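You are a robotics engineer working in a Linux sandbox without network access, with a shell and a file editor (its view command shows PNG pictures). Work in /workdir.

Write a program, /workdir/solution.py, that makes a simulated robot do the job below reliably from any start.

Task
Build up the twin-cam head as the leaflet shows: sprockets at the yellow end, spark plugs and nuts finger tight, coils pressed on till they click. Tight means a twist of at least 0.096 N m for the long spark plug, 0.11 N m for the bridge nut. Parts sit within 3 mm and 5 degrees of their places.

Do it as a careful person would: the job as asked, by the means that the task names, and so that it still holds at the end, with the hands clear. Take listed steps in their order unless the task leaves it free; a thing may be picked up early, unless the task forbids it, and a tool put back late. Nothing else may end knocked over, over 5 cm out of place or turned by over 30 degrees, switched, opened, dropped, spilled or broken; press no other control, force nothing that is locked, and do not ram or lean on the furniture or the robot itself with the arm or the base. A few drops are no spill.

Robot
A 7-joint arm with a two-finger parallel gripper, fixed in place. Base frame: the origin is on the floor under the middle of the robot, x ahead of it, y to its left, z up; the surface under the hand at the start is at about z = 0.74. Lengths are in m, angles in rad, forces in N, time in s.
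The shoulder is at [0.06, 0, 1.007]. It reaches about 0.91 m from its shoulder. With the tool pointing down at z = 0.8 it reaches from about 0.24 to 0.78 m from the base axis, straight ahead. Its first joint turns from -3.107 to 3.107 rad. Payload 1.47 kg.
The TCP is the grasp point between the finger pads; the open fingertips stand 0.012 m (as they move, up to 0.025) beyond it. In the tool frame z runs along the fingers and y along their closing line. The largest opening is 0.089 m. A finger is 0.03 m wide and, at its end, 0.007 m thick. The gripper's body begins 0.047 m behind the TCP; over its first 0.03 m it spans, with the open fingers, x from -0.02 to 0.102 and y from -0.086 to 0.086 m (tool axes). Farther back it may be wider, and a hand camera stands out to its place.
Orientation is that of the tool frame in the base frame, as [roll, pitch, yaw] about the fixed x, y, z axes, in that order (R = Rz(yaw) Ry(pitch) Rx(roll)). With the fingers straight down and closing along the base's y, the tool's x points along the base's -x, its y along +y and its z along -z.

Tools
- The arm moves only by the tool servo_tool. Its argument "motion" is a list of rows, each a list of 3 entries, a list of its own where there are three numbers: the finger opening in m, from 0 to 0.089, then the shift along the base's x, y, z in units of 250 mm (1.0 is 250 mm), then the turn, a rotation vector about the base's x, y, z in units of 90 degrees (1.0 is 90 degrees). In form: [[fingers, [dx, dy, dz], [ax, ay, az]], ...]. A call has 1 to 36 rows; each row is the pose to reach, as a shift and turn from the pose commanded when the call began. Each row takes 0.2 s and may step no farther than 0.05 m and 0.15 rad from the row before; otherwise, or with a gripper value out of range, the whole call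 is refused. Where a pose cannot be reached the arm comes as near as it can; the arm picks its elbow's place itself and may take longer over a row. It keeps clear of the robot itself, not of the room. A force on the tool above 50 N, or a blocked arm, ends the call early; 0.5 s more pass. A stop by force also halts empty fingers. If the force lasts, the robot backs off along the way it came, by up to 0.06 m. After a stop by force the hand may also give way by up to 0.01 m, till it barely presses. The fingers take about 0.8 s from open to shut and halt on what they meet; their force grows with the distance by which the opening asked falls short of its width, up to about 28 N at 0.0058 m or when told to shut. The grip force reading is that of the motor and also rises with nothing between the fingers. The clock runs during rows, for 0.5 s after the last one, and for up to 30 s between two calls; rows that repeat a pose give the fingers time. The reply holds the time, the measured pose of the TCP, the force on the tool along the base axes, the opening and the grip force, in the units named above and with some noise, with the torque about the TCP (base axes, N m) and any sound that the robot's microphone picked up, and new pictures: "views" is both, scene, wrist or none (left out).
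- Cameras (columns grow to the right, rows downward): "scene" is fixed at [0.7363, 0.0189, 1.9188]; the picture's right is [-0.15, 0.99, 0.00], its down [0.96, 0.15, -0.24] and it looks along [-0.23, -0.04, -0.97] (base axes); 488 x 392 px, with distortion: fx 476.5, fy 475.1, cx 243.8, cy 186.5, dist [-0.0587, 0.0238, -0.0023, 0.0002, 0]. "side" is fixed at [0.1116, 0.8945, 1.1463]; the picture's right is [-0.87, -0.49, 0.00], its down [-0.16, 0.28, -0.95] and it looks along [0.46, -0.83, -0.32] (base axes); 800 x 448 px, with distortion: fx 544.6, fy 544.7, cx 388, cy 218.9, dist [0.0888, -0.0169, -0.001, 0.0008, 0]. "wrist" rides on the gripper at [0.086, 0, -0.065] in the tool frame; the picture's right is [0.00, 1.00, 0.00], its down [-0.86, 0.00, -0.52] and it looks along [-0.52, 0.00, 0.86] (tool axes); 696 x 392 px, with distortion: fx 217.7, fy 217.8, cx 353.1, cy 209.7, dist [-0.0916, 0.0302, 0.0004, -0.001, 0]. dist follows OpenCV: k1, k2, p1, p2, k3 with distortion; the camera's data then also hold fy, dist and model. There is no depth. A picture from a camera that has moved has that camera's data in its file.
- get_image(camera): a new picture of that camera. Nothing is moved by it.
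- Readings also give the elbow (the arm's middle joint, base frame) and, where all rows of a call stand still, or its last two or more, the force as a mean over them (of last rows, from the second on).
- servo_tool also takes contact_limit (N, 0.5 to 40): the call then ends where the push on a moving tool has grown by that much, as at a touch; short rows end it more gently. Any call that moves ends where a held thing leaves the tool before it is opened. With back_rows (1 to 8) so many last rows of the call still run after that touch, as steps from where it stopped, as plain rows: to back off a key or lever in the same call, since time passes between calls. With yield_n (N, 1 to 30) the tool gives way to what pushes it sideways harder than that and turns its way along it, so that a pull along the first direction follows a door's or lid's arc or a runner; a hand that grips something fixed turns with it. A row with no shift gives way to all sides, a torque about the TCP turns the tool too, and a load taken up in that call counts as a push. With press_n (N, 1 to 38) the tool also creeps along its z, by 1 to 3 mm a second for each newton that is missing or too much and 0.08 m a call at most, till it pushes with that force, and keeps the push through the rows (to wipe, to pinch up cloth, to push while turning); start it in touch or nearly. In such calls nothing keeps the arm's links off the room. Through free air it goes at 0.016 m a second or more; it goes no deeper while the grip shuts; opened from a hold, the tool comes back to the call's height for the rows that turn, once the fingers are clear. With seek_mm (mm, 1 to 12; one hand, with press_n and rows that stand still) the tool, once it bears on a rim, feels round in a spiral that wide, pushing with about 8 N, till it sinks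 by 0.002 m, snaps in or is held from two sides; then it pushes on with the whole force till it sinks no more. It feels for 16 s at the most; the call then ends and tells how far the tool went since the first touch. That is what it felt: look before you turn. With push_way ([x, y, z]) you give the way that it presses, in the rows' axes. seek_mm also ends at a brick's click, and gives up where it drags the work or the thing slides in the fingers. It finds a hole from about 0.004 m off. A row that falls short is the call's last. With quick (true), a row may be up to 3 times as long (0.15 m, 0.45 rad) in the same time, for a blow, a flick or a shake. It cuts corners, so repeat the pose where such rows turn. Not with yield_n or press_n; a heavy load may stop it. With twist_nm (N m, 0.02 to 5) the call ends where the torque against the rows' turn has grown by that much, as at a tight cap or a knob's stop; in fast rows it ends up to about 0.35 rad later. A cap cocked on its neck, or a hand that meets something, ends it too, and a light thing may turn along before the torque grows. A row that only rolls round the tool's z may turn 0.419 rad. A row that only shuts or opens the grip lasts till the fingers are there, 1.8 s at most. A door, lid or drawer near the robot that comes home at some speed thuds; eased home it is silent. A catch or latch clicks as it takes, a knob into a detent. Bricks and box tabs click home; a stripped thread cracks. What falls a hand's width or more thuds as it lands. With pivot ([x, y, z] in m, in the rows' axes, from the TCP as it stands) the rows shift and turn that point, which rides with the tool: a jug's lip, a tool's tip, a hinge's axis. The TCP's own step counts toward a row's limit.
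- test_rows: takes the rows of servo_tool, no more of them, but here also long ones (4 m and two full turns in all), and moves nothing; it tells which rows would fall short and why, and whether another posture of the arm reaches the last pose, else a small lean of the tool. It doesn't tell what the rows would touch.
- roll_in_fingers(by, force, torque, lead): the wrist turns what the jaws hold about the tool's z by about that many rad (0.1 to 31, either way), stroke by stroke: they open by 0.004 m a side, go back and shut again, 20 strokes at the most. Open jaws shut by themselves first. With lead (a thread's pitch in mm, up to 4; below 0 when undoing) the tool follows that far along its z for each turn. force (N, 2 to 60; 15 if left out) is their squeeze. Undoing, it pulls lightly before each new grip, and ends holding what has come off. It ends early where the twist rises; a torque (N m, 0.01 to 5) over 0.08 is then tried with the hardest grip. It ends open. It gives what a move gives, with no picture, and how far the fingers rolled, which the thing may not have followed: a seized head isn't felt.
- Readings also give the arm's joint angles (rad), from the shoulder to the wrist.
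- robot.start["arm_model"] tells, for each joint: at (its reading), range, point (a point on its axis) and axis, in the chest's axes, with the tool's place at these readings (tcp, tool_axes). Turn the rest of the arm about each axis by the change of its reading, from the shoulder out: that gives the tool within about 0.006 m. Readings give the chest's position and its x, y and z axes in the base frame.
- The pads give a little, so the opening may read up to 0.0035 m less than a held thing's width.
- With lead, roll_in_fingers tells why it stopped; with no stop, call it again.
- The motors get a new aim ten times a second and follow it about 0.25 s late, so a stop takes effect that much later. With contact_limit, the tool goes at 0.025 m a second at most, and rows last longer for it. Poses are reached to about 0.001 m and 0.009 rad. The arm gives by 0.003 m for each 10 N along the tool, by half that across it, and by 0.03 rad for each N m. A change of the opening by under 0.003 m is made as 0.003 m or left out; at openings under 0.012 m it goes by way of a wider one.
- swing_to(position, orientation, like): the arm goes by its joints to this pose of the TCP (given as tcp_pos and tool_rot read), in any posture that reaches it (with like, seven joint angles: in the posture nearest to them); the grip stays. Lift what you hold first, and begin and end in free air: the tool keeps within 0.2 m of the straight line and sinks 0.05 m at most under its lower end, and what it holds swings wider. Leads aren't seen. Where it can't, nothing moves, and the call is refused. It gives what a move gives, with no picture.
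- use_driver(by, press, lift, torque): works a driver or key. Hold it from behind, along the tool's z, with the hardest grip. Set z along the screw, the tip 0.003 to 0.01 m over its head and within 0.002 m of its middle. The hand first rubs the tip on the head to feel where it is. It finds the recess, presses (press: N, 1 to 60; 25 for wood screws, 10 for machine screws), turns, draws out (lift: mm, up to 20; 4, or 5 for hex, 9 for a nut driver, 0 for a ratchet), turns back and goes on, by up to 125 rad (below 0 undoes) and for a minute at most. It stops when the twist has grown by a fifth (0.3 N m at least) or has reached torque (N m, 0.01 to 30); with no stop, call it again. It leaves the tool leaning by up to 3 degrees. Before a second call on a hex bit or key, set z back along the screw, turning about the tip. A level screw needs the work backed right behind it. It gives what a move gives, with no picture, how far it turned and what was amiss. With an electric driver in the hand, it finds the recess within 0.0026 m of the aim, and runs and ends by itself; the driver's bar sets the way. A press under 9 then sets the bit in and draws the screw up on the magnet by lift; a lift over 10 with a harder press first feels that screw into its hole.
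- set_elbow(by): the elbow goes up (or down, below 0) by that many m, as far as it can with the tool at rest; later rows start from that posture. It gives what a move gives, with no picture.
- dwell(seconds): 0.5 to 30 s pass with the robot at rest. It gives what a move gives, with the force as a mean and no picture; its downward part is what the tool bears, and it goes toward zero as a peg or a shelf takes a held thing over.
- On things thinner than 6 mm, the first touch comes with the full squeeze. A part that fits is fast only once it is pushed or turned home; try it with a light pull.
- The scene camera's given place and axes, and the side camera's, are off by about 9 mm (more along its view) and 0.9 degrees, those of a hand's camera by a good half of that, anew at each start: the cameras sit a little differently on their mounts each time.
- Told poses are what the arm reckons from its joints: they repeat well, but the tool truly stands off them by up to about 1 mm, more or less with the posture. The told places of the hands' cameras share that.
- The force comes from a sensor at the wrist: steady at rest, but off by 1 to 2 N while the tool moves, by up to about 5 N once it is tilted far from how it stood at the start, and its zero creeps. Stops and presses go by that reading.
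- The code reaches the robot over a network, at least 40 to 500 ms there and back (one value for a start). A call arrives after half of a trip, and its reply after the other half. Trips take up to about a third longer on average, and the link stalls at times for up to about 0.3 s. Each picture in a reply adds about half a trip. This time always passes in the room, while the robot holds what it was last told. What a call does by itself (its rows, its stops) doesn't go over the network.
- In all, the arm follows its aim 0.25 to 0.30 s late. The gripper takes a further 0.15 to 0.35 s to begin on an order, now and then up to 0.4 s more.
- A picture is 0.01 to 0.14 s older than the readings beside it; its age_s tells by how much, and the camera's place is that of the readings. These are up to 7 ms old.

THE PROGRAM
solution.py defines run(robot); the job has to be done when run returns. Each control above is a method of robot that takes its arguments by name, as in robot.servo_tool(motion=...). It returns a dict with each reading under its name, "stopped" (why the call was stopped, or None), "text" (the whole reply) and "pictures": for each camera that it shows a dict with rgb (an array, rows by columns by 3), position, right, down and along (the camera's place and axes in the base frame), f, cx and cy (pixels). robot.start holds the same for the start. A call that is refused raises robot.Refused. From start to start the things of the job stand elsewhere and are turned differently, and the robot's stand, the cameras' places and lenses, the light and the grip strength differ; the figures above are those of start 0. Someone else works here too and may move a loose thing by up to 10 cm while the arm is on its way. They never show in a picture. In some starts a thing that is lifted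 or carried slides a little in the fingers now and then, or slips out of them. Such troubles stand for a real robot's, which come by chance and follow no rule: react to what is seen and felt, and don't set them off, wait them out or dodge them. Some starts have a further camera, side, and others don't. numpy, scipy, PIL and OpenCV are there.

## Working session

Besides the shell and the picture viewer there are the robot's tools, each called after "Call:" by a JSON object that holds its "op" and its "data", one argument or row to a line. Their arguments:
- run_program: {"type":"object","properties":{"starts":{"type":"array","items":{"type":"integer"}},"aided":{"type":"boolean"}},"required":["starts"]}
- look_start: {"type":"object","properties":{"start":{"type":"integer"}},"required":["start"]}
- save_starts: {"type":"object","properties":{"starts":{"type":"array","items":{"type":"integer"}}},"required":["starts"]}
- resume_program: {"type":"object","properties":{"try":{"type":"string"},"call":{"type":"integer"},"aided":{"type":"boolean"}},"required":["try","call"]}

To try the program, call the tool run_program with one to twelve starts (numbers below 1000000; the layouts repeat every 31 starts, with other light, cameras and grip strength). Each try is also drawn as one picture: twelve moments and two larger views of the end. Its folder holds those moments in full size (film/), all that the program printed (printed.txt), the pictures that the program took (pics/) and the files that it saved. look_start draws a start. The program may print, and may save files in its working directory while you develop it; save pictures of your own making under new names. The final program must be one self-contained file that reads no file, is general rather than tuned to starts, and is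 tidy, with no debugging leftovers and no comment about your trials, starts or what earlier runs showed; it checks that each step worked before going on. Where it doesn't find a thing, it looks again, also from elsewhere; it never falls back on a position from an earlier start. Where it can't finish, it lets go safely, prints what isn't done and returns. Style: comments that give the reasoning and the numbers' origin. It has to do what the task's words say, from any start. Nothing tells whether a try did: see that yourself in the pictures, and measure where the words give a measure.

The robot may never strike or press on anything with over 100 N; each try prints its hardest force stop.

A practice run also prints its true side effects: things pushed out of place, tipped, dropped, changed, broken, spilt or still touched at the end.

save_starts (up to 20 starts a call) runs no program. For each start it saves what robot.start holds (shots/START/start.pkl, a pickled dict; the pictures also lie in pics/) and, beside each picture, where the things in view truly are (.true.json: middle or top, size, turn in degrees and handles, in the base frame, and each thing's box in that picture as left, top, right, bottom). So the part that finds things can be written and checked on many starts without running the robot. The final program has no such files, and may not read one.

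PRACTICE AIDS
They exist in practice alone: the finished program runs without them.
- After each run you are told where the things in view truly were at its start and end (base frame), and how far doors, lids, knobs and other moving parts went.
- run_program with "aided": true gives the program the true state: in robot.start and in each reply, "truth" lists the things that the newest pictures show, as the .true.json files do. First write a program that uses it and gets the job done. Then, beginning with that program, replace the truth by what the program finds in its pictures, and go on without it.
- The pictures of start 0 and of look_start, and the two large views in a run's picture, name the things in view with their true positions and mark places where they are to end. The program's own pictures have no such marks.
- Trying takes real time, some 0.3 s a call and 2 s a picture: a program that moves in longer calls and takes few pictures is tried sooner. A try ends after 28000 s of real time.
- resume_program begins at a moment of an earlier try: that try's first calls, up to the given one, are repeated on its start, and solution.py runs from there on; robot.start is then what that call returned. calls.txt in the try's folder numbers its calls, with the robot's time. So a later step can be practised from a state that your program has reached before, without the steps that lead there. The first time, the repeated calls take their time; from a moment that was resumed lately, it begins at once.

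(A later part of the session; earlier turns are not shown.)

```bash
cd /workdir && cat src/f_grips.py
```

```text
# ---------------------------------------------------------------- grips

@dataclass
class Grip:
    tool: np.ndarray        # in the thing's frame
    width: float            # mm between the pads
    spare: float            # mm by which the fingers stand wider on their way down
    cost: float
    mounts: bool            # fit to mount the thing with; the others only serve to turn it or lay it handier


def grips_for(thing):
    """The ways to hold a thing. Leaning the hand reaches farther or clears a neighbour, and so costs a little."""
    level = inv(thing.pose) @ thing.level
    right_way_up = level[2, 2] > 0.9

    def family(point, width, yaws, pitches=(0,), rolls=(0,), depth=0, off=0, spare=10, cost=0.0, mounts=False, frame=level):
        """The fingertips' middle comes to the point, then goes on by depth, and by off toward the camera's side."""
        return [Grip(frame @ shift(*point) @ turn(Z, yaw * DEG) @ DOWN @ turn(X, roll * DEG) @ shift(z=depth)
                     @ turn(Y, pitch * DEG) @ shift(x=off, z=-TIP), width, spare,
                     cost + abs(pitch - pitches[0]) / 30 + abs(roll) / 20, mounts)
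                for yaw, pitch, roll in product(yaws, pitches, rolls)]

    part, ends, leans = thing.part, (0, 180), (0, 15, -15, 30, -30)
    if part is TAPPET and thing.stands:     # 12 mm of it stay above the deck
        return (family((0, 0, 3.5), 28, ROUND, mounts=right_way_up) + family((0, 0, 1), 28, ROUND, leans + (45,))
                + family((0, 0, 6), 28, ROUND, spare=6, cost=3))
    if part is TAPPET:                      # across its round, or else by its ends, only to get it into the open
        return family((0, 0, 0), 28, ends, leans + (45,), leans, depth=4) + family((0, 0, 0), 26, (90, -90), leans)
    if part is NUT and thing.stands:        # to turn it over, near the fingers' corner that ends lowest
        return family((0, 0, -1), 14, ROUND, mounts=right_way_up) + [
            grip for pitch in leans + (45,) for grip in
            family((0, 0, abs(pitch) / 15 - 4), 14 if right_way_up else 16, ROUND, (pitch,), off=np.copysign(10, pitch), cost=0.5 + abs(pitch) / 30)]
    if part is NUT:
        return [grip for off, pitches in ((10, (0, 15, 30)), (-10, (0, -15)), (0, (0,))) for yaws, width in ((ends, 16), ((90, -90), 12))
                for grip in family((0, 0, -4), width, yaws, pitches, (0, 10, -10), off=off)]
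    if part is PLUG and thing.stands:       # by the ceramic
        return (family((0, 0, 1), 11, ROUND, spare=12, mounts=True)
                + family((0, 0, 6), 11, ROUND, leans[1:], spare=12, cost=2, mounts=True))
    if part is BRIDGE and thing.stands:     # on its end, from the side that is to come up
        return family((0, 0, 4), 18, ends, (45, -45, 52, -52), frame=pose())
    if part is BRIDGE:
        middle, width = (1.5 * level[2, 1], 25) if abs(level[2, 2]) < 0.5 else (0, 18)
        return ([grip for x in (0, -20, 20) for grip in
                 family((x, middle, -1), width, ends, (0, 15, -15, 30), cost=abs(x) / 30, mounts=right_way_up)]
                + [grip for x in (0, -25, 25, -45, 45) for grip in
                   family((x, middle, 4), width, ends, leans + (45, -45, 38, -38), cost=abs(x) / 30)])
    if part in (INLET, EXHAUST):
        # By the shaft between the middle lobes, where the fingers just fit as long as they stand square to it.
        # To lean along the shaft they take it across the lobes at its centre of mass, which lies toward the sprocket.
        return (family((0, 0, 0), 18.4, ends, rolls=range(-30, 31, 10), depth=8, spare=34, mounts=True)
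                + family((40 if part is INLET else 22, 3.5, 0), 37, ends, leans + (38, -38, 45, -45), (0, 12, -12),
                         depth=8, spare=20, cost=0.7, frame=pose()))
    if thing.stands:                        # a coil: by the flats of its head
        return family((0, 0, 29), 32, ends, leans, spare=12, mounts=True)
    # A lying coil or plug is taken with the hand leaning over its top end, so that it leans as much once the thing stands.
    width, places, depth, middle = (21.5, (-20, -14, -27), -1, 5) if part is COIL else (11, (6, 10), -6, 12)
    return ([grip for x in places for grip in family((x, 0, 0), width, (180,), (46, 38, 54), leans, depth=depth, spare=12,
                                                     cost=abs(x - places[0]) / 20, mounts=True)]
            + [grip for x in (0, 12, -15, -30)[:4 if part is COIL else 2] for grip in
               family((middle + x, 0, 0), width, ends, leans + (45,), leans, depth=4, spare=12, cost=abs(x) / 30)])


class Planner(Finder):
    """Chooses grips and places for which there is reach and room."""

    def room(self, tool, gap, solids, back=0):
        """The hand's least distance from the solids, at the pose and back along its axis, and how crowded it is."""
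        points = np.vstack([apply(tool, np.vstack(hand_points(round(gap)))), arm_points(tool)])
        if points[:, 2].min() < self.table + 0.001:
            return -1, 0
        points = np.vstack([points - tool[:3, 2] * mm * MM for mm in np.linspace(0, back, 1 + back // 20)])
        gaps = distance(points[points[:, 2] < self.table + 0.3], solids, 0.012)
        return gaps.min(), np.sqrt(np.sum((1 - gaps / 0.012) ** 4)) / 4

    def ranked(self, options, solids, least, back=0):
        """Of (cost, tool pose, gap in mm, anything), the last items of those in reach that leave room: the handiest first."""
        queue = [(cost + 0.15 * abs(twist(tool)), i, False) for i, (cost, tool, _, _) in enumerate(options)
                 if in_reach(tool) and in_reach(raised(tool, 40)) and in_reach(tool @ shift(z=-60))]
        heapq.heapify(queue)
        while queue:
            cost, i, is_checked = heapq.heappop(queue)
            if is_checked:
                yield options[i][3]
                continue
            gap, crowding = self.room(*options[i][1:3], solids, back)
            if gap >= least * MM:
                heapq.heappush(queue, (cost + crowding, i, True))

    def picks(self, thing, grips):
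        """The grips that the thing can be taken in where it lies; one like a grip that has been tried comes later."""
        tools = [thing.pose @ grip.tool for grip in grips]
        options = [(grip.cost + sum(apart(tool, T) < 0.01 and norm(spin(tool, T)) < 0.3 for T in thing.tried),
                    tool, grip.width + grip.spare, grip) for grip, tool in zip(grips, tools)]
        return self.ranked(options, self.obstacles(thing) + thing.solids, 1, back=60)

    def way_onto(self, seat, grip, thing=None):
        """The best of the seat's equal poses for a thing held in this grip."""
        poses = [seat.pose @ turn(Z, angle * DEG) for angle in seat.turns]
        options = [(norm(spin(T, seat.pose)) * (1 if seat.part is COIL else 0), self.head.pose @ T @ grip.tool,
                    grip.width + seat.release, self.head.pose @ T) for T in poses]
        options = [option for option in options if in_reach(raised(option[1], seat.entry + 12))]
        return next(self.ranked(options, self.obstacles(thing), -2.5, back=40), None)

    def mounting_grip(self, thing, seat):
        grips = [grip for grip in grips_for(thing) if grip.mounts]
        return next((grip for grip in self.picks(thing, grips) if self.way_onto(seat, grip, thing) is not None), None)

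    def righting(self, thing, grip):
        """How to hold the thing for setting it down: its pose over the table, and the angle still missing to upright.

        It is turned about the closing line (a camshaft about its length) as far as the hand can lean before it meets
        the table. What is left within about 35 degrees of a rest falls the remaining way by itself. A bridge that
        lies wrong is stood on its end first, where it can be taken across its other faces."""
        part, T = thing.part, inv(thing.level) @ thing.pose
        hinge = X if part in (INLET, EXHAUST) else T[:3, :3] @ grip.tool[:3, 1]
        slope = turn(Y, -6 * DEG * (part in (INLET, EXHAUST)))      # it rests on the sprocket and the far journal
        angles = np.arange(-100, 101) * DEG if part not in (PLUG, COIL) else np.zeros(1)
        ups = Rotation.from_rotvec(np.outer(angles, hinge)).as_matrix() @ T[:3, :3]
        missing = np.arccos(np.clip(ups[:, 2, 2], -1, 1)) * (len(angles) > 1)
        if part is BRIDGE and T[2, 2] < 0.5 and not thing.stands:       # on its end it topples from 6 degrees on
            missing = np.where(np.abs(ups[:, 2, 0]) > np.cos(0.6 * DEG), 0, 1 + np.abs(angles))
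        ups = slope[2, :3] @ ups
        hand = apply(grip.tool, np.vstack(hand_points(round(grip.width + grip.spare))))
        lowest = (ups @ part.hull.T).min(1)
        falls = np.maximum(lowest - (ups @ hand.T).min(1) + 0.0015, 0)
        feasible = (falls < 0.003) & (ups @ grip.tool[:3, 2] < -0.48)
        if not feasible.any():
            return None, np.pi
        best = np.argmin(np.where(feasible, missing, 9))
        return raised(slope @ turn(hinge, angles[best]) @ T, (falls[best] - lowest[best]) / MM), missing[best]

    def way_aside(self, thing, grip, seat):
        """Where to put a thing down: on open mat, near by, clear of all else, and so that it can be taken again."""
        held, missing = self.righting(thing, grip)
        if held is None:
            return None
        solids = self.obstacles(thing)
        taken = (widened(np.uint8(~self.mat), 0.02) > 0) | self.plan.under(solids, 0)
        free = cv2.distanceTransform(np.uint8(~taken), cv2.DIST_L2, 3) * Plan.CELL
        facing = heading(held @ grip.tool @ DOWN)
        goals = []
        for radius, angle, yaw in product(range(340, 701, 30), range(-66, 67, 3), range(-135, 136, 45)):
            goal = pose(SHOULDER * (1, 1, 0) + self.table * Z, Z * angle * DEG) @ shift(x=radius) @ turn(Z, yaw * DEG - facing) @ held
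            margin = free[self.plan.cells(apply(goal, thing.part.hull[::3]))].min()
            crowding = max((0.07 if missing > 0.1 or held[2, 3] > 0.04 else 0.04) - margin, 0)     # what may topple needs more room
            if margin > 0.018:
                goals.append((apart(goal, thing.pose) + 2 * abs(radius - 520) * MM + 8 * crowding + abs(yaw) / 3000, goal))
        goals.sort(key=lambda goal: goal[0])
        handy = (goal for _, goal in goals
                 if any(self.ranked([(0, goal @ grip.tool, grip.width + grip.spare, True)], solids, 8, back=60)))
        for goal in islice(handy, 60):
            there = Thing(thing.kind, goal)
            if missing > 0.1 or (any(self.picks(there, grips_for(there))) if there.stands and there.part is BRIDGE
                                 else self.mounting_grip(there, seat)):
                return goal
        return None

    def moving_grip(self, thing, seat):
        """A grip to turn the thing upright with or to lay it handier, and the place for that."""
        grips = [replace(grip, cost=grip.cost + self.righting(thing, grip)[1] / (10 * DEG)) for grip in grips_for(thing)]
        for grip in islice(self.picks(thing, grips), 6):
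            goal = self.way_aside(thing, grip, seat)
            if goal is not None:
                return grip, goal
        raise Trouble(f"there is no way to take the {thing.kind.name}")
```

```bash
cd /workdir && cat src/g_job.py
```

```text
# ---------------------------------------------------------------- the job

class Builder(Planner):
    def __init__(self, arm):
        super().__init__(arm)
        self.held = self.grip = None        # the thing keeps the pose that it was taken from
        self.lost = None                    # as it was last seen

    def choose(self, seat):
        """The thing to go for: one that lies on the head, else the nearest that can go straight to the seat."""
        if not self.loose(seat.part) and not self.search(seat.part):
            raise Missing(f"no {seat.part.name} is to be seen")
        things = sorted(self.loose(seat.part), key=lambda thing: apart(thing.pose, self.head.pose @ seat.pose))
        for suits in (self.is_over_head, lambda thing: self.mounting_grip(thing, seat),
                      lambda thing: any(self.picks(thing, grips_for(thing))), lambda thing: True):
            for thing in filter(suits, things):
                return thing
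        return None

    def take(self, thing, grip, views):
        arm, opening = self.arm, (grip.width + grip.spare) * MM
        self.travel(thing.pose @ grip.tool @ shift(z=-60))
        arm.open(opening)
        view = arm.look()
        thing.tried.append(thing.pose @ grip.tool)
        if self.matched(thing, thing, [view], 3)[0] > 0.3:
            thing.pose = self.matched(thing, thing, views + [view], 2)[1].pose
        elif len(thing.tried) == 1 and not thing.kind.stances:
            raise Trouble(f"the {thing.kind.name} has been moved")
        tool = thing.pose @ grip.tool
        arm.move(tool @ shift(z=-45), speed=0.1)
        if arm.feel(tool):
            raise Trouble(f"the fingers touched something beside the {thing.kind.name}")
        arm.settle(tool)
        arm.shut()
        gap = arm.gap / MM
        if abs(gap - grip.width) > 3:
            arm.open(opening)
            raise Gone(thing) if gap < 4 else Trouble(f"the fingers shut to {gap:.0f} mm on the {thing.kind.name}")
        self.things.remove(thing)
        self.hold(thing, grip)
        # What has slid while it was drawn out may still stick in its rack, and would drag that along.
        self.check_grip(arm.move(*climb(tool, tool[2, 3] + 0.014 + self.depth_in_holder(tool)), speed=0.15, look=True))
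        if thing.part is PLUG and arm.gap / MM < gap - 1:
            raise Trouble("the spark plug has slid down to its terminal")

    def depth_in_holder(self, tool):
        """In a rack or cradle the held thing lies below their tops."""
        return np.clip(self.sunk(apply(tool, self.carried), self.relief()), 0, 0.045)

    def hold(self, thing, grip):
        self.held, self.grip = thing, grip
        self.carried = apply(inv(grip.tool), thing.part.hull)

    def let_go(self, by, T):
        thing = self.held
        thing.kind, thing.pose = FALLEN[thing.part], T
        self.things.append(thing)
        self.held = self.carried = None
        self.arm.open(min(self.arm.gap + by * MM, OPEN))
        return thing

    def put_down(self, goal):
        tool = goal @ self.grip.tool
        self.carry(raised(tool, 12 + self.depth_in_holder(tool) / MM))
        self.arm.feel(raised(tool, -4), force=4)
        self.let_go(self.grip.spare, goal)
        self.arm.back_off()

    def check_grip(self, view):
        """Things may slide between the pads: downward, round the closing line, and a camshaft round its length.

        One picture tells that to about 2 mm and 3 degrees, and a nut's tilt not at all; the rest is left to the touch."""
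        tool, kind = self.arm.tool, FALLEN[self.held.part]
        pads, T = tool @ shift(z=TIP - 8), tool @ inv(self.grip.tool)
        tilts, rolls = kind.part is not NUT, kind.part in (INLET, EXHAUST) and self.grip.mounts
        guesses = [raised(T, -mm) for mm in range(-5, 31 if kind.part in (PLUG, COIL) else 11, 5)]
        guesses += [pads @ turn(Y, angle * DEG) @ inv(pads) @ T for angle in both(6, 12) * tilts]
        guesses += [T @ turn(X, angle * DEG) for angle in both(25) * rolls]
        _, unmoved = fit(kind, T, [view], loose=(0.7, 0.5, 0.7, 0, 1, 0), axes=pads, start=2)
        found, share = max((fit(kind, guess, [view], loose=(3, 0.5, 3, 8 * rolls, 5 * tilts, 0), axes=pads, start=5)
                            for guess in guesses), key=lambda result: result[1])
        is_clearly_better = share > max(unmoved + (0.04 if rolls else 0.2), 0.55)
        if is_clearly_better and (apart(found, T) > 0.002 or norm(spin(found, T)) > 3 * DEG):
            self.hold(self.held, replace(self.grip, tool=inv(found) @ tool))

    def insert(self, seat):
        """Lowers the held thing onto its seat by touch; where it stops on a rim, the hand feels round for the way in."""
        arm, T = self.arm, self.way_onto(seat, self.grip)
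        if T is None:
            raise Trouble("there is no room for the hand at the seat")
        self.check_grip(self.carry(raised(T @ self.grip.tool, seat.entry + 10)))
        goal = T @ self.grip.tool
        arm.move(raised(goal, seat.entry + 6), speed=0.08)
        arm.feel(raised(goal, seat.entry + 3), raised(goal, -6))
        if arm.tool[2, 3] - goal[2, 3] > 0.002:
            arm.stay(2, press_n=8, seek_mm=4, push_way=[0, 0, -1])
            arm.feel(raised(arm.tool, -6 - (arm.tool[2, 3] - goal[2, 3]) / MM))
        height = (arm.tool[2, 3] - goal[2, 3]) / MM
        if not -5 < height < max(2.5, seat.entry / 2):
            arm.move(raised(arm.tool, seat.entry + 12 - height), speed=0.08)
            raise Trouble(f"the {seat.part.name} stops {height:.0f} mm from its seat")
        felt = arm.tool @ inv(self.grip.tool)
        self.let_go(seat.release, pose((*felt[:2, 3], T[2, 3]), Z * heading(T))).seat = seat

    def bring(self, seat):
        """Puts a thing on the seat or, if it lies badly for that, turns it or lays it handier."""
        thing = self.choose(seat)
        if thing is None:           # the search found it in a seat
            return
        views = self.locate(thing)
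        if thing.seat:
            return
        grip = self.mounting_grip(thing, seat)
        if grip:
            self.take(thing, grip, views)
            self.insert(seat)
        else:
            grip, goal = self.moving_grip(thing, seat)
            self.take(thing, grip, views)
            self.put_down(goal)

    def free_sector(self, thing, centre, gap, offsets):
        """The longest stroke round the centre that meets nothing: the hand's offset from it, and the twists at both ends.

        Beside a sprocket the fingers' corners pass only if the nut sits off their middle."""
        twists, solids, strokes = np.arange(-152, 153, 4) * DEG, self.obstacles(thing), []
        for offset in offsets:
            clear = [self.room(centre @ turn(Z, a - twist(centre)) @ shift(x=offset), gap, solids)[0] > -0.0005 for a in twists]
            strokes += [(offset, *ends) for ends in twists[np.flatnonzero(np.diff(np.r_[0, clear, 0])).reshape(-1, 2) - (0, 1)]]
        if not strokes:
            raise Trouble("there is no room to turn the fingers")
        return max(strokes, key=lambda s: s[2] - s[1] - abs(s[1] + s[2]) / 200 - abs(s[0]) / 10)

    def screw(self, thing):
        """Runs a plug or nut down its thread in long strokes; the last 2 rad are rolled slowly, till the twist is reached."""
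        arm, grip = self.arm, grips_for(Thing(thing.part, pose()))[0]
        torque, turns = THREADS[thing.part]
        length, gap = 2 * np.pi * turns, grip.width + 6
        top = pose((*thing.pose[:2, 3], (self.head.pose @ thing.seat.pose @ grip.tool)[2, 3])) @ DOWN

        def at(angle, rolled, offset=0):
            return raised(top, -min(rolled, length) * PITCH / (2 * np.pi)) @ turn(Z, angle - twist(top)) @ shift(x=offset)

        sectors = [self.free_sector(thing, at(0, length), gap, offsets) for offsets in ((0,), (0, 4, -4))]
        start = at(np.mean(sectors[0][1:]), thing.rolled)
        if apart(arm.tool, start) > 0.005 or arm.tool[2, 2] > -0.995:
            arm.back_off()
            self.travel(raised(start, 50))
            arm.open((gap + 2) * MM)
            if arm.feel(start):
                raise Trouble(f"the fingers touched something beside the {thing.kind.name}")
        while thing.rolled < 1.5 * length:
            is_quick = thing.rolled < length - 2.7
            offset, low, high = sectors[int(is_quick)]
            now = twist(arm.tool)
            first = low + (now - low) % (np.pi / 3)     # the pads meet a nut's flats again
            if high - first < 0.7:
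                first = low
            stroke = np.clip(high - first, 0.12, length - 2 - thing.rolled if is_quick else 9)
            back = [at(a, thing.rolled, offset) for a in np.linspace(now, first, int(abs(now - first) / 0.4) + 2)[1:]]
            poses, openings = [arm.tool] + back + back[-1:], [gap * MM] * (len(back) + 2)
            if is_quick:
                ahead = [at(first + a, thing.rolled + a, offset) for a in np.linspace(0, stroke, int(stroke / 0.4) + 2)]
                stopped = arm.send(poses + ahead + ahead[-1:], arm.tool, openings + [0] * (len(ahead) + 1), quick=True)
                thing.rolled += stroke
                # The arm gives by 0.15 mm for each N across it, so the push along the closing line tells how far it is off.
                top[:3, 3] += arm.tool[:3, 1] * (arm.tool[:3, 1] @ arm.reply["wrist_force"]) * 0.15 * MM
            else:
                arm.send(poses, arm.tool, openings, quick=True)
                stopped = arm.call("roll_in_fingers", by=float(stroke if stroke < 2.7 else 12), lead=PITCH, torque=torque)
                arm.opening = arm.gap
                thing.rolled += float(arm.reply.get("fingers rolled", 0))
                if stopped and "torque" in stopped:
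                    thing.pose = raised(self.head.pose @ thing.seat.pose, -turns * PITCH)
                    return
            if arm.gap < 0.007:
                raise Gone(thing)
            if stopped and is_quick:
                raise Trouble(stopped)
        raise Trouble("the thread does not come tight")

    def line_up(self, coil):
        """Turns the coil on its plug, by the flats of its head, till the connector points the right way.

        Pictures tell its yaw only to 4 degrees, but it comes out of the pads true to 1, so it is turned at least once."""
        arm, goal = self.arm, self.head.pose @ coil.seat.pose
        for _ in range(4):
            views = [self.look_at(apply(goal, 0.03 * Z), goal[:3, :3] @ way, 0.17) for way in ((0.6, 0.5, 1), (0.6, -0.5, 1))]
            share, found = self.matched(Thing(STANDING_COIL, coil.pose), coil, views, 4)
            if share < 0.3:
                return self.confirm(coil)
            self.adopt(coil, found, views)
            off = wrapped(heading(coil.pose) - heading(goal))
            if coil.is_squared and abs(off) < 6 * DEG:
                return
            # Pads that meet its corners would not turn it, so they have to meet its flats.
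            tools = [goal @ turn(Z, off) @ grip.tool for grip in grips_for(coil) if grip.cost == 0]
            strokes = [(tool, tool @ turn(Z, np.clip(twist(tool) + off, -2.6, 2.6) - twist(tool))) for tool in tools]
            tool, end = min(strokes, key=lambda stroke: max(abs(twist(T)) for T in stroke))
            self.travel(raised(tool, 45))
            arm.open(0.046)
            if arm.feel(tool):
                raise Trouble("the fingers touched the coil's top")
            arm.open(0.0)
            arm.move(*arc(arm.tool, end))
            arm.settle(end)
            coil.pose, coil.is_squared = arm.tool @ inv(tool) @ goal @ turn(Z, off), True
            arm.open(0.046)
            arm.back_off()
        raise Trouble("the coil does not line up")

    def press_on(self, coil):
        """Presses the coil home with the shut fingertips, no harder than it takes: pads on its sides would slide."""
        arm = self.arm
        top = pose(apply(self.head.pose @ coil.seat.pose, (47 + TIP) * MM * Z), Z * bearing(coil.pose)) @ DOWN
        self.travel(raised(top, 30))
        arm.open(0.0)
        arm.feel(raised(top, -6))
        arm.heard = ""
        for force in (15, 23, 31, 38):
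            arm.stay(6, press_n=force)
            coil.has_clicked = "snap" in arm.heard or "click" in arm.heard
            if coil.has_clicked:
                return arm.back_off()
        raise Trouble("the coil does not click")

    def confirm(self, thing):
        """Looks whether a thing that was let go on its seat sits there, the right way up."""
        seat = thing.seat
        views = [self.look_over()] + self.look_round(thing, (90,))
        share, found = self.matched(thing, thing, views, 4, (2, 2, 3, 0, 0, 1))
        if thing.part is TAPPET:
            found.pose = turned_to_shim(found.pose, views)
        if share < 0.4 or not self.sits(found, seat):
            thing.seat = None
            self.examine(thing, views)
            if thing.seat is not seat:
                raise Trouble(f"the {thing.kind.name} does not sit")
        return views[0]

    def finish(self, thing):
        if thing.part in THREADS:
            self.screw(thing)
        self.arm.back_off()
        if thing.part is COIL:
            self.line_up(thing)
            if not thing.has_clicked:
                self.press_on(thing)
                self.line_up(thing)
        self.overview = self.look_over() if thing.part in (PLUG, NUT, COIL) else self.confirm(thing)

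    def free_hand(self):
        """After trouble: a thing that is still held goes back to where it came from, and the hand draws clear."""
        arm = self.arm
        if self.held and arm.holding:
            return self.put_down(self.held.pose)
        if self.held:
            self.lost = Thing(FALLEN[self.held.part], arm.tool @ inv(self.grip.tool))
            self.held = self.carried = None
        if arm.opening == 0:
            arm.open(min(arm.gap + 0.008, OPEN))
        if not self.is_clear([arm.tool], 0.015):
            arm.back_off()

    def fill(self, seat):
        """Tells whether the seat came to be filled. What goes missing is looked for at once, as it may lie in the way."""
        went_well = True
        for _ in range(14):
            try:
                if not went_well:
                    self.free_hand()
                went_well = True
                if self.lost:
                    lost, self.lost = self.lost, None
                    self.search(lost.part, lost)
                if not self.on(seat):
                    self.bring(seat)
                if self.on(seat):
                    self.finish(self.on(seat))
                    return True
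            except Trouble as trouble:
                print(f"{seat.part.name}: {trouble}")
                went_well = False
                if isinstance(trouble, Gone):
                    self.things.remove(trouble.thing)
                    self.lost = trouble.thing
        return False

    def withdraw(self):
        """Lets go of whatever is held, no higher than on what is beneath it, and takes the hand up."""
        with suppress(Trouble):
            self.free_hand()
        with suppress(Trouble):
            if self.held and self.arm.holding:
                self.arm.feel(raised(self.arm.tool, (self.table - self.arm.tool[2, 3]) / MM), force=4)
                self.let_go(10, self.arm.tool @ inv(self.grip.tool))
        with suppress(Trouble):
            self.arm.rise(self.table + 0.3)


def run(robot):
    builder, undone = Builder(Arm(robot)), list(SEATS)
    try:
        builder.survey()
        builder.overview = builder.look_over()
        while undone and builder.fill(undone[0]):
            undone.pop(0)
    except Exception as reason:         # whatever went wrong, the hand has to end safe
        print(reason)
    builder.withdraw()
    print("Not done: " + ", ".join(seat.part.name for seat in undone) if undone else "The head is built up.")
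```

```bash
cd /workdir && cat src/d_arm.py src/e_bench.py
```

```text
# ---------------------------------------------------------------- the arm

SHOULDER = np.array([0.06, 0.0, 1.007])
UPPER_ARM, FOREARM = 0.298, 0.351
CAMERA = pose((0.0865, 0, -0.065), Y * -31.1 * DEG) @ turn(Z, np.pi / 2)      # in the tool frame


def outward(T):
    return unit((T[:3, 3] - SHOULDER) * (1, 1, 0))


def bearing(T):
    return np.arctan2(T[1, 3] - SHOULDER[1], T[0, 3] - SHOULDER[0])


def twist(T):
    """About the last joint's angle: 0 with the camera on the side away from the robot."""
    ahead = unit(np.cross(T[:3, 2], np.cross(Z, outward(T))))
    return np.arctan2(-T[:3, 1] @ ahead, T[:3, 0] @ ahead)


def wrist(T):
    """From the shoulder to the wrist joint, which lies 0.247 m behind the TCP and 0.076 m beside its axis."""
    return T[:3, 3] - SHOULDER - 0.247 * T[:3, 2] + 0.076 * unit(np.cross(np.cross(Z, outward(T)), T[:3, 2]))


def overreach(T):
    """1 if the pose is too far out, -1 if the elbow would fold back toward the post behind the robot, else 0."""
    span = wrist(T)
    if norm(span) > UPPER_ARM + FOREARM - 0.011:
        return 1
    return -int(span @ outward(T) < 0.1 + 0.5 * max(span[2], 0))


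def posture(T):
    """Joint angles with the elbow straight above the line from shoulder to wrist (law of cosines)."""
    span, out = wrist(T), outward(T)
    length, slope = norm(span), np.arctan2(span @ out, span[2])
    at_shoulder, at_wrist = (np.arccos(np.clip((a * a + length ** 2 - b * b) / (2 * a * length), -1, 1))
                             for a, b in ((UPPER_ARM, FOREARM), (FOREARM, UPPER_ARM)))
    second, fourth = slope - at_shoulder - 0.177, at_shoulder + at_wrist + 0.4      # both links are cranked
    sixth = np.arctan2(T[:3, 2] @ out, T[2, 2]) % (2 * np.pi) - second - fourth
    return [float(q) for q in (np.arctan2(span[1], span[0]), second, 0, fourth, 0, sixth, twist(T))]


def arm_points(T):
    """Points along the underside of the wrist joint and the forearm, which come low when the hand leans outward."""
    second = posture(T)[1] + 0.177
    elbow = UPPER_ARM * (np.sin(second) * outward(T) + np.cos(second) * Z)
    beside = np.cross(Z, outward(T))
    return np.vstack([SHOULDER + np.linspace(wrist(T), elbow, 8) + offset
                      for offset in (-0.055 * Z, 0.07 * beside - 0.03 * Z, -0.07 * beside - 0.03 * Z)])


def in_reach(T):
    """The last joint ends at 175 degrees, and a sideways lean uses up some of that.

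    To bend the wrist far backward, the arm winds its other joints up to their ends."""
    sideways = np.arcsin(abs(T[:3, 2] @ np.cross(Z, outward(T))))
    return overreach(T) == 0 and abs(twist(T)) + sideways < 152 * DEG and posture(T)[5] > -0.4


def within_reach(T):
    """The pose, drawn in or out no more than the reach asks."""
    for _ in range(60):
        if not overreach(T):
            break
        T = pose(-0.005 * overreach(T) * outward(T)) @ T
    return T


def climb(T, height):
    """Waypoints from T up to a height, as straight as the reach allows."""
    path = [T]
    while path[-1][2, 3] < height - 1e-6:
        path.append(within_reach(raised(path[-1], min(40, (height - path[-1][2, 3]) / MM))))
    return path


def about_base(angle):
    return pose(SHOULDER) @ turn(Z, angle) @ pose(-SHOULDER)


def untwisted(T):
    """The pose with the first and the last joint at 0."""
    return about_base(-bearing(T)) @ T @ turn(Z, -twist(T))


def blend(A, B, share, first_joint):
    """A pose between A and B as the joints pass it, which is never across the last joint's end."""
    return (about_base(first_joint) @ between(untwisted(A), untwisted(B), share)
            @ turn(Z, twist(A) + share * (twist(B) - twist(A))))


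def arc(A, B):
    """Waypoints from A to B, round the base."""
    steps = apart(A, B) / 0.035, abs(twist(B) - twist(A)) / 0.25, norm(spin(untwisted(A), untwisted(B))) / 0.12
    return [blend(A, B, s, bearing(A) + s * (bearing(B) - bearing(A))) for s in np.linspace(0, 1, int(max(steps)) + 2)[1:]]


class Arm:
    """The robot's controls, with poses as matrices. Rows are steps from the measured pose, which takes out sag."""

    def __init__(self, robot):
        self.robot, self.eye = robot, Eye()
        self.opening = OPEN         # as asked for
        self.holding = False
        self.heard = ""
        self.note(robot.start)

    def note(self, reply):
        self.reply, self.gap = reply, reply["finger_gap"]
        self.tool = pose(reply["tcp_pos"], Rotation.from_euler("xyz", reply["tool_rot"]).as_rotvec())
        self.heard += "".join(line for line in reply["text"].splitlines() if line.startswith("heard"))
        if self.holding and (self.gap < 0.004 or "left the tool" in reply["text"]):
            self.holding = False
            raise Trouble("it slipped out of the fingers")
        return reply["stopped"]

    def call(self, control, **arguments):
        """Returns why the call was stopped, if it was."""
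        try:
            return self.note(getattr(self.robot, control)(**arguments))
        except self.robot.Refused as refusal:
            raise Short(str(refusal)) from None

    def send(self, poses, origin, openings=None, **options):
        openings = openings or [self.opening] * len(poses)
        rows = [[float(opening), ((T[:3, 3] - origin[:3, 3]) / 0.25).tolist(), (spin(origin, T) / (np.pi / 2)).tolist()]
                for opening, T in zip(openings, poses)]
        self.opening = openings[-1]
        return self.call("servo_tool", motion=rows, **options)

    def stay(self, rows=1, **options):
        return self.send([self.tool] * rows, self.tool, **options)

    def rows_along(self, waypoints, speed):
        poses = [self.tool]
        for target in waypoints:
            start = poses[-1]
            count = int(max(apart(start, target) / (0.2 * speed), norm(spin(start, target)) / 0.13)) + 1
            poses += [between(start, target, i / count) for i in range(1, count + 1)]
        return poses

    def move(self, *waypoints, speed=0.2, look=False):
        """Goes through free air; anything that ends it early is trouble. May return a picture from the end."""
        poses = self.rows_along(waypoints, speed) + [waypoints[-1]]
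        for i in range(0, len(poses) - 1, 22):
            views = "wrist" if look and i + 23 >= len(poses) else "none"
            stopped = self.send(poses[i + 1:i + 23], poses[i], views=views)
            if stopped:
                raise Trouble(stopped)
            if "out of reach" in self.reply["text"]:
                raise Short("the arm fell short")
        return self.view() if look else None

    def rise(self, height):
        """Goes up. A wrist that has wandered to a joint's end does not follow rows, and is unwound by a swing."""
        path = climb(self.tool, height)
        if len(path) > 1:
            try:
                self.move(*path[1:])
            except Short:
                self.swing(path[-1])

    def back_off(self):
        """Draws the fingers back along themselves, and then up."""
        clear = within_reach(self.tool @ shift(z=-30))
        with suppress(Short):
            self.move(*climb(clear, self.tool[2, 3] + 0.07), speed=0.12)

    def settle(self, target):
        """Goes to the pose and takes out what the arm misses it by."""
        for _ in range(3):
            if apart(self.tool, target) < 0.0003 and norm(spin(self.tool, target)) < 0.004:
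                break
            self.move(target, speed=0.08)

    def feel(self, *waypoints, force=5):
        """Creeps along the waypoints; tells whether it touched something on the way.

        Steel meeting steel gives a blow of about 2 N for each mm/s."""
        poses = self.rows_along(waypoints, 0.018)
        return bool(self.send(poses[:0:-(1 + len(poses) // 36)][::-1], self.tool, contact_limit=force))

    def swing(self, target):
        """Goes by the joints, into the upright elbow posture: a long run of rows lets the elbow wander."""
        where = dict(position=target[:3, 3].tolist(), orientation=Rotation.from_matrix(target[:3, :3]).as_euler("xyz").tolist())
        for wish in (dict(like=posture(target)), {}):
            with suppress(Short):
                stopped = self.call("swing_to", **where, **wish)
                if stopped:
                    raise Trouble(stopped)
                return
        self.move(*arc(self.tool, target))

    def open(self, opening):
        self.holding = False
        if abs(opening - self.opening) > 1e-6:
            self.opening = opening
            self.stay()

    def shut(self):
        self.open(0.0)
        self.holding = self.gap > 0.004

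    def view(self):
        return View(self.reply["pictures"]["wrist"], self.tool, self.gap, self.eye)

    def look(self):
        self.stay(views="wrist")
        return self.view()


# ---------------------------------------------------------------- the bench: what lies where, and how to get there

def aimed(point, direction, range_, roll):
    """The tool pose whose camera looks at the point from the given direction."""
    camera = pose(point + range_ * direction)
    right = unit(np.cross(outward(camera), direction))
    camera[:3, :3] = np.c_[right, np.cross(-direction, right), -direction]
    return camera @ turn(Z, roll) @ inv(CAMERA)


def widened(cells, radius):
    size = 2 * round(radius / Plan.CELL) + 1
    return cv2.dilate(cells, cv2.getStructuringElement(cv2.MORPH_ELLIPSE, (size, size)))


class Bench:
    def __init__(self, arm):
        self.arm = arm
        self.table = 0.74           # as told, till the head's deck has been measured
        self.head = None
        self.things = []            # all but the head and the thing in the hand
        self.carried = None         # points on the thing in the hand, in the tool frame
        self.plan = self.mat = None

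    def obstacles(self, but=None):
        return [solid for thing in self.things + [self.head] if thing not in (but, None) for solid in thing.solids]

    def loose(self, part):
        return [thing for thing in self.things if thing.part is part and not thing.seat]

    def on(self, seat):
        return next((thing for thing in self.things if thing.seat is seat), None)

    def is_clear(self, path, margin):
        points = np.vstack([*hand_points(round(self.arm.gap / MM))] + ([] if self.carried is None else [self.carried]))[::3]
        solids = self.obstacles() + [box((0, 2000), (-2000, 2000), (0, self.table / MM))]
        return all(distance(apply(T, points), solids, margin).min() >= margin for T in path)

    def travel(self, target):
        """Goes the direct way where that is short and clear, else up, across by the joints, and down."""
        arm = self.arm
        direct = arc(arm.tool, target)
        wandered = max(abs(arm.reply["joint angles"][k]) for k in (2, 4)) > 1       # both are 0 with the elbow upright
        if apart(arm.tool, target) < 0.22 and not wandered and not any(map(overreach, direct)) and self.is_clear(direct, 0.012):
            with suppress(Short):
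                return arm.move(*direct)
        # At 0.29 m over the table all but the leaflet is passed; go higher till that is too.
        for height in self.table + np.arange(0.29, 0.46, 0.04):
            up, down = climb(arm.tool, height), climb(target, height)[::-1]
            if self.is_clear(arc(up[-1], down[0]), 0.03):
                break
        arm.rise(height)
        arm.swing(down[0])
        if len(down) > 1:
            arm.move(*down[1:], speed=0.15)

    def relief(self, but=None):
        """How high (m over the table) things stand on each cell of the plan."""
        points = skin(self.obstacles(but), 0.003)
        tops = np.zeros(self.plan.shape, np.float32)
        np.maximum.at(tops, self.plan.cells(points), points[:, 2] - self.table)
        return widened(tops, Plan.CELL)

    def sunk(self, points, tops):
        """By how much the points would have to rise to rest on the relief."""
        return np.max(tops[self.plan.cells(points)] + self.table - points[:, 2])

    def route(self, start, goal, tops):
        """The way over the table along which a fall does least harm: over open mat, and onto the head from its nearest side."""
        step = 6
        radius = norm(self.plan.grid - SHOULDER[:2], axis=-1)
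        risk = (1 + 100 * widened(tops, 0.025) + 30 * np.maximum(widened(tops, 0.11) - 0.07, 0)
                + 20 * widened(np.float32(~self.mat), 0.06) + 10 * ((radius < 0.3) | (radius > 0.68)))[::step, ::step]
        index = np.arange(risk.size).reshape(risk.shape)
        pairs = [(index[1:], index[:-1], 1), (index[:, 1:], index[:, :-1], 1),
                 (index[1:, 1:], index[:-1, :-1], 2 ** 0.5), (index[1:, :-1], index[:-1, 1:], 2 ** 0.5)]
        a, b, length = np.hstack([np.broadcast_arrays(a.ravel(), b.ravel(), length) for a, b, length in pairs])
        a, b = a.astype(int), b.astype(int)
        graph = sparse.csr_matrix((length * (risk.flat[a] + risk.flat[b]), (a, b)), (risk.size, risk.size))
        first, last = index[tuple(cells // step for cells in self.plan.cells(np.array([start, goal])))]
        toward_goal = dijkstra(graph, directed=False, indices=last, return_predecessors=True)[1]
        nodes = [first]
        while nodes[-1] != last:
            nodes.append(toward_goal[nodes[-1]])
        corners = ndimage.gaussian_filter1d(self.plan.grid[::step, ::step].reshape(-1, 2)[nodes], 1.5, axis=0, mode="nearest")
        return np.vstack([start[:2], corners[2:-2], goal[:2]])

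    def carry(self, target):
        """Takes the held thing to the pose just over whatever is beneath, so that it has not far to fall if it slips.

        Returns a picture from there."""
        arm, tops = self.arm, self.relief()
        start, centre = arm.tool, self.carried.mean(0)
        corners = self.route(apply(start, centre), apply(target, centre), tops)
        run = np.r_[0, np.cumsum(norm(np.diff(corners, axis=0), axis=1))] + 1e-9 * np.arange(len(corners))
        turning = abs(twist(target) - twist(start)) + norm(spin(*map(untwisted, (start, target))))
        shares = np.linspace(0, 1, int(max(run[-1] / 0.028, turning / 0.1)) + 2)
        tops, points = widened(tops, 0.01), np.vstack([*hand_points(round(arm.gap / MM)), self.carried])
        path, heights = [], []
        for share in shares:
            x, y = (np.interp(share * run[-1], run, corners[:, k]) for k in (0, 1))
            T = blend(start, target, share, np.arctan2(y - SHOULDER[1], x - SHOULDER[0]))
            T[:3, 3] += (x, y, self.table) - apply(T, centre)
            path.append(T)
            heights.append(T[2, 3] + self.sunk(apply(T, points), tops) + 0.014)
        heights[0], heights[-1] = max(heights[0], start[2, 3]), max(heights[-1], target[2, 3])
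        # The arm cuts corners, so each rise is kept for a step longer and left by a slope.
        reach = np.abs(shares[:, None] - shares) * (len(shares) - 1)
        heights = np.max(heights - 0.045 * np.maximum(reach - 1, 0), axis=1)
        path = [within_reach(raised(T, (height - T[2, 3]) / MM)) for T, height in zip(path, heights)]
        with suppress(Short):
            arm.move(*climb(start, heights[0]), speed=0.15)
            return arm.move(*path, target, look=True)
        self.travel(target)
        return arm.look()

    def look_at(self, point, wanted=Z, range_=0.19):
        """A picture of the point, from as near the wanted direction as there is reach, room and a free line of sight."""
        self.arm.open(OPEN)
        directions = [Z] + [np.array([np.sin(t) * np.cos(a), np.sin(t) * np.sin(a), np.cos(t)])
                            for t in np.array([14, 28, 42]) * DEG for a in np.arange(12) * 30 * DEG]
        options = sorted(product(directions, (1, 1.25, 1.5, 1.9), (0, 1, -1)),
                         key=lambda o: norm(o[0] - unit(wanted)) + 0.7 * o[1] + 0.1 * abs(o[2]))
        for direction, farther, roll in options:
            T = aimed(point, direction, range_ * farther, roll)
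            sight = point + direction * np.arange(0.045, range_, 0.01)[:, None]
            if in_reach(T) and distance(sight, self.obstacles()).min() > 0.006 and self.is_clear([T], 0.025):
                self.travel(T)
                return self.arm.look()
        raise Trouble("there is no place to look from")

    def sweep(self, offset=0):
        """Pictures of the whole table, from two arcs round the robot; the hand stays above the leaflet's top."""
        self.arm.open(OPEN)
        side = 1 if self.arm.tool[1, 3] > 0 else -1
        views = []
        for radius, lean, bearings in ((0.58, 0, (56, 28, 0, -28, -56)), (0.48, 14, (-60, -30, 0, 30, 60))):
            for angle in (side * np.array(bearings) + offset) * DEG:
                out = np.array([np.cos(angle), np.sin(angle), 0])
                camera = (SHOULDER + radius * out) * (1, 1, 0) + (self.table + 0.41) * Z
                self.travel(aimed(camera, unit(Z + np.tan(lean * DEG) * out), 0, 0))
                views.append(self.arm.look())
        return views

    def lay_out(self, views):
        """The plan of the table, and the mat in it: the convex hull of the largest green area."""
        self.plan = Plan(views, self.table, (0.05, -0.9), (1.15, 0.9))
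        green = cv2.morphologyEx((self.plan.layer("green", 0) > 0.6).astype(np.uint8), cv2.MORPH_OPEN, np.ones((5, 5), np.uint8))
        outlines = cv2.findContours(green, cv2.RETR_EXTERNAL, cv2.CHAIN_APPROX_SIMPLE)[0]
        if not outlines:
            raise Trouble("the table is not in sight")
        self.mat = cv2.fillConvexPoly(0 * green, cv2.convexHull(max(outlines, key=cv2.contourArea)), 1) > 0

    def find_head(self, views):
        """The head's pose from the one picture that shows it best: that does not need the pictures to agree."""
        matches = [match for view in views
                   for match in Plan([view], self.table, view.camera[:2, 3] - 0.3, view.camera[:2, 3] + 0.3).match(HEAD, most=1)]
        if not matches:
            raise Trouble("the head is not in sight")
        return max(matches, key=lambda match: match[0])[1]

    def calibrate(self, far_views):
        """Learns how the camera sits by turning the hand over the head, whose bores make a fine target."""
        arm, T = self.arm, self.find_head(far_views)
        self.head = Thing(HEAD, T)
        views = []
        for angle in np.array([135, 45, -45, -135]) * DEG:
            self.travel(pose(T[:3, 3] + 0.13 * Z, Z * (bearing(T) + angle)) @ DOWN)
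            views.append(arm.look())
        # The mount is off by up to a centimetre, too much for edges: first make each picture's own match agree.
        bores = np.c_[BORES, np.zeros(8)] * MM
        seen = [(view, view.project(apply(found @ turn(Z, np.pi * (found[:3, 0] @ T[:3, 0] < 0)), bores))) for view in views
                for _, found in Plan([view], self.table, T[:2, 3] - 0.16, T[:2, 3] + 0.16).match(HEAD, most=1)]

        def moved(x):
            return nudged(T, np.r_[x[6:8], 0, 0, 0, x[8]])

        x = least_squares(lambda x: np.concatenate([x / np.repeat([0.004, 0.008, 0.03], 3)] + [
            (view.project(apply(moved(x), bores), nudged(view.told, x[:6])) - uv).ravel() / 3 for view, uv in seen]),
            np.zeros(9), loss="soft_l1", x_scale=0.01).x
        arm.eye.error = x[:6]
        T, _ = fit(HEAD, moved(x), views, start=5, calibrate=True)
        # With upright fingers a high camera looks just like a low deck; pictures with a leaning hand tell them apart.
        for roll in (-1.6, 0, 1.6):
            self.travel(aimed(T[:3, 3], Z, 0.22, roll))
            views.append(arm.look())
        views += [view for view in far_views if norm((view.camera[:3, 3] - T[:3, 3])[:2]) < 0.3]
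        arm.eye.doubt = 0.004
        T, share = fit(HEAD, T, views, loose=(5, 5, 10, 0, 0, 3), start=4, calibrate=True)
        self.table = T[2, 3] - DECK * MM
        if share < 0.5:
            raise Trouble("the camera could not be calibrated")
        self.head.pose = self.yellow_end_first(T, far_views)

    def yellow_end_first(self, T, views):
        """The head's pattern is the same both ways round; the yellow patch on one corner's sides decides."""
        faces = [(np.array([(103, y, z) for y in range(-78, -60, 4) for z in range(-40, -14, 4)]) * MM, X),
                 (np.array([(x, -83, z) for x in range(80, 100, 4) for z in range(-40, -14, 4)]) * MM, -Y)]

        def yellow(T):
            return max([0] + [view.colour("brass", view.project(apply(T, points))[None]).mean()
                              for view in views for points, normal in faces
                              if unit(apply(inv(T), view.camera[:3, 3]) - points[0]) @ normal > 0.2])

        ends = [T, T @ turn(Z, np.pi)]
        for end in ends + [None]:
            first, second = sorted(ends, key=yellow, reverse=True)
            if yellow(first) > yellow(second) + 0.3:
                return first
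            if end is not None:
                views = views + [self.look_at(apply(end, np.array([0.11, -0.09, -0.02])), end[:3, :3] @ (1, -1, 1.5), 0.25)]
        raise Trouble("the yellow end is not in sight")

    def take_stock(self, views):
        """Finds every loose thing in the pictures, large ones first, so that their details are not taken for small ones."""
        self.lay_out(views)
        plan, self.things = self.plan, []
        free = self.mat & ~plan.under(self.head.solids, 0.004)
        for kind in (LEAFLET, TRAY, CRADLE, RACK):
            taken = plan.under([solid for thing in self.things for solid in thing.solids], 0)
            self.things += [Thing(kind, T) for _, T in plan.match(kind, free & ~taken)[:1]]
        free &= ~plan.under([s for thing in self.things if thing.kind is LEAFLET for s in thing.solids], 0)
        for part, kinds in LOOKS.items():
            matches = []
            for kind in kinds:
                for score, T in plan.match(kind, free):
                    nearest = sorted(views, key=lambda view: apart(view.camera, T))[:4]
                    T, share = fit(kind, T, nearest, axes=Thing(kind, T).level, obstacles=self.obstacles())
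                    if part is COIL:
                        T = turned_to_connector(T, nearest)
                    matches.append((score + share * (len(kinds) > 1), Thing(kind, T)))
            chosen = []
            for _, thing in sorted(matches, key=lambda match: -match[0]):
                core = skin(thing.solids[:1], 0.01)
                if len(chosen) < part.count and all(distance(core, other.solids).min() > -0.003 for other in chosen):
                    chosen.append(thing)
                    free &= ~plan.under(thing.solids, 0.004)
            self.things += chosen

    def survey(self):
        """Where something is not found in the first round of pictures, more are taken from in between."""
        views = []
        for offset in (0, 14, -7):
            with suppress(Trouble):
                views += self.sweep(offset)
                if self.plan is None:
                    self.calibrate(views)
                self.take_stock(views)
                if offset or all(len(self.loose(part)) == part.count for part in LOOKS):
                    return
        raise Missing("the head was not found")
```

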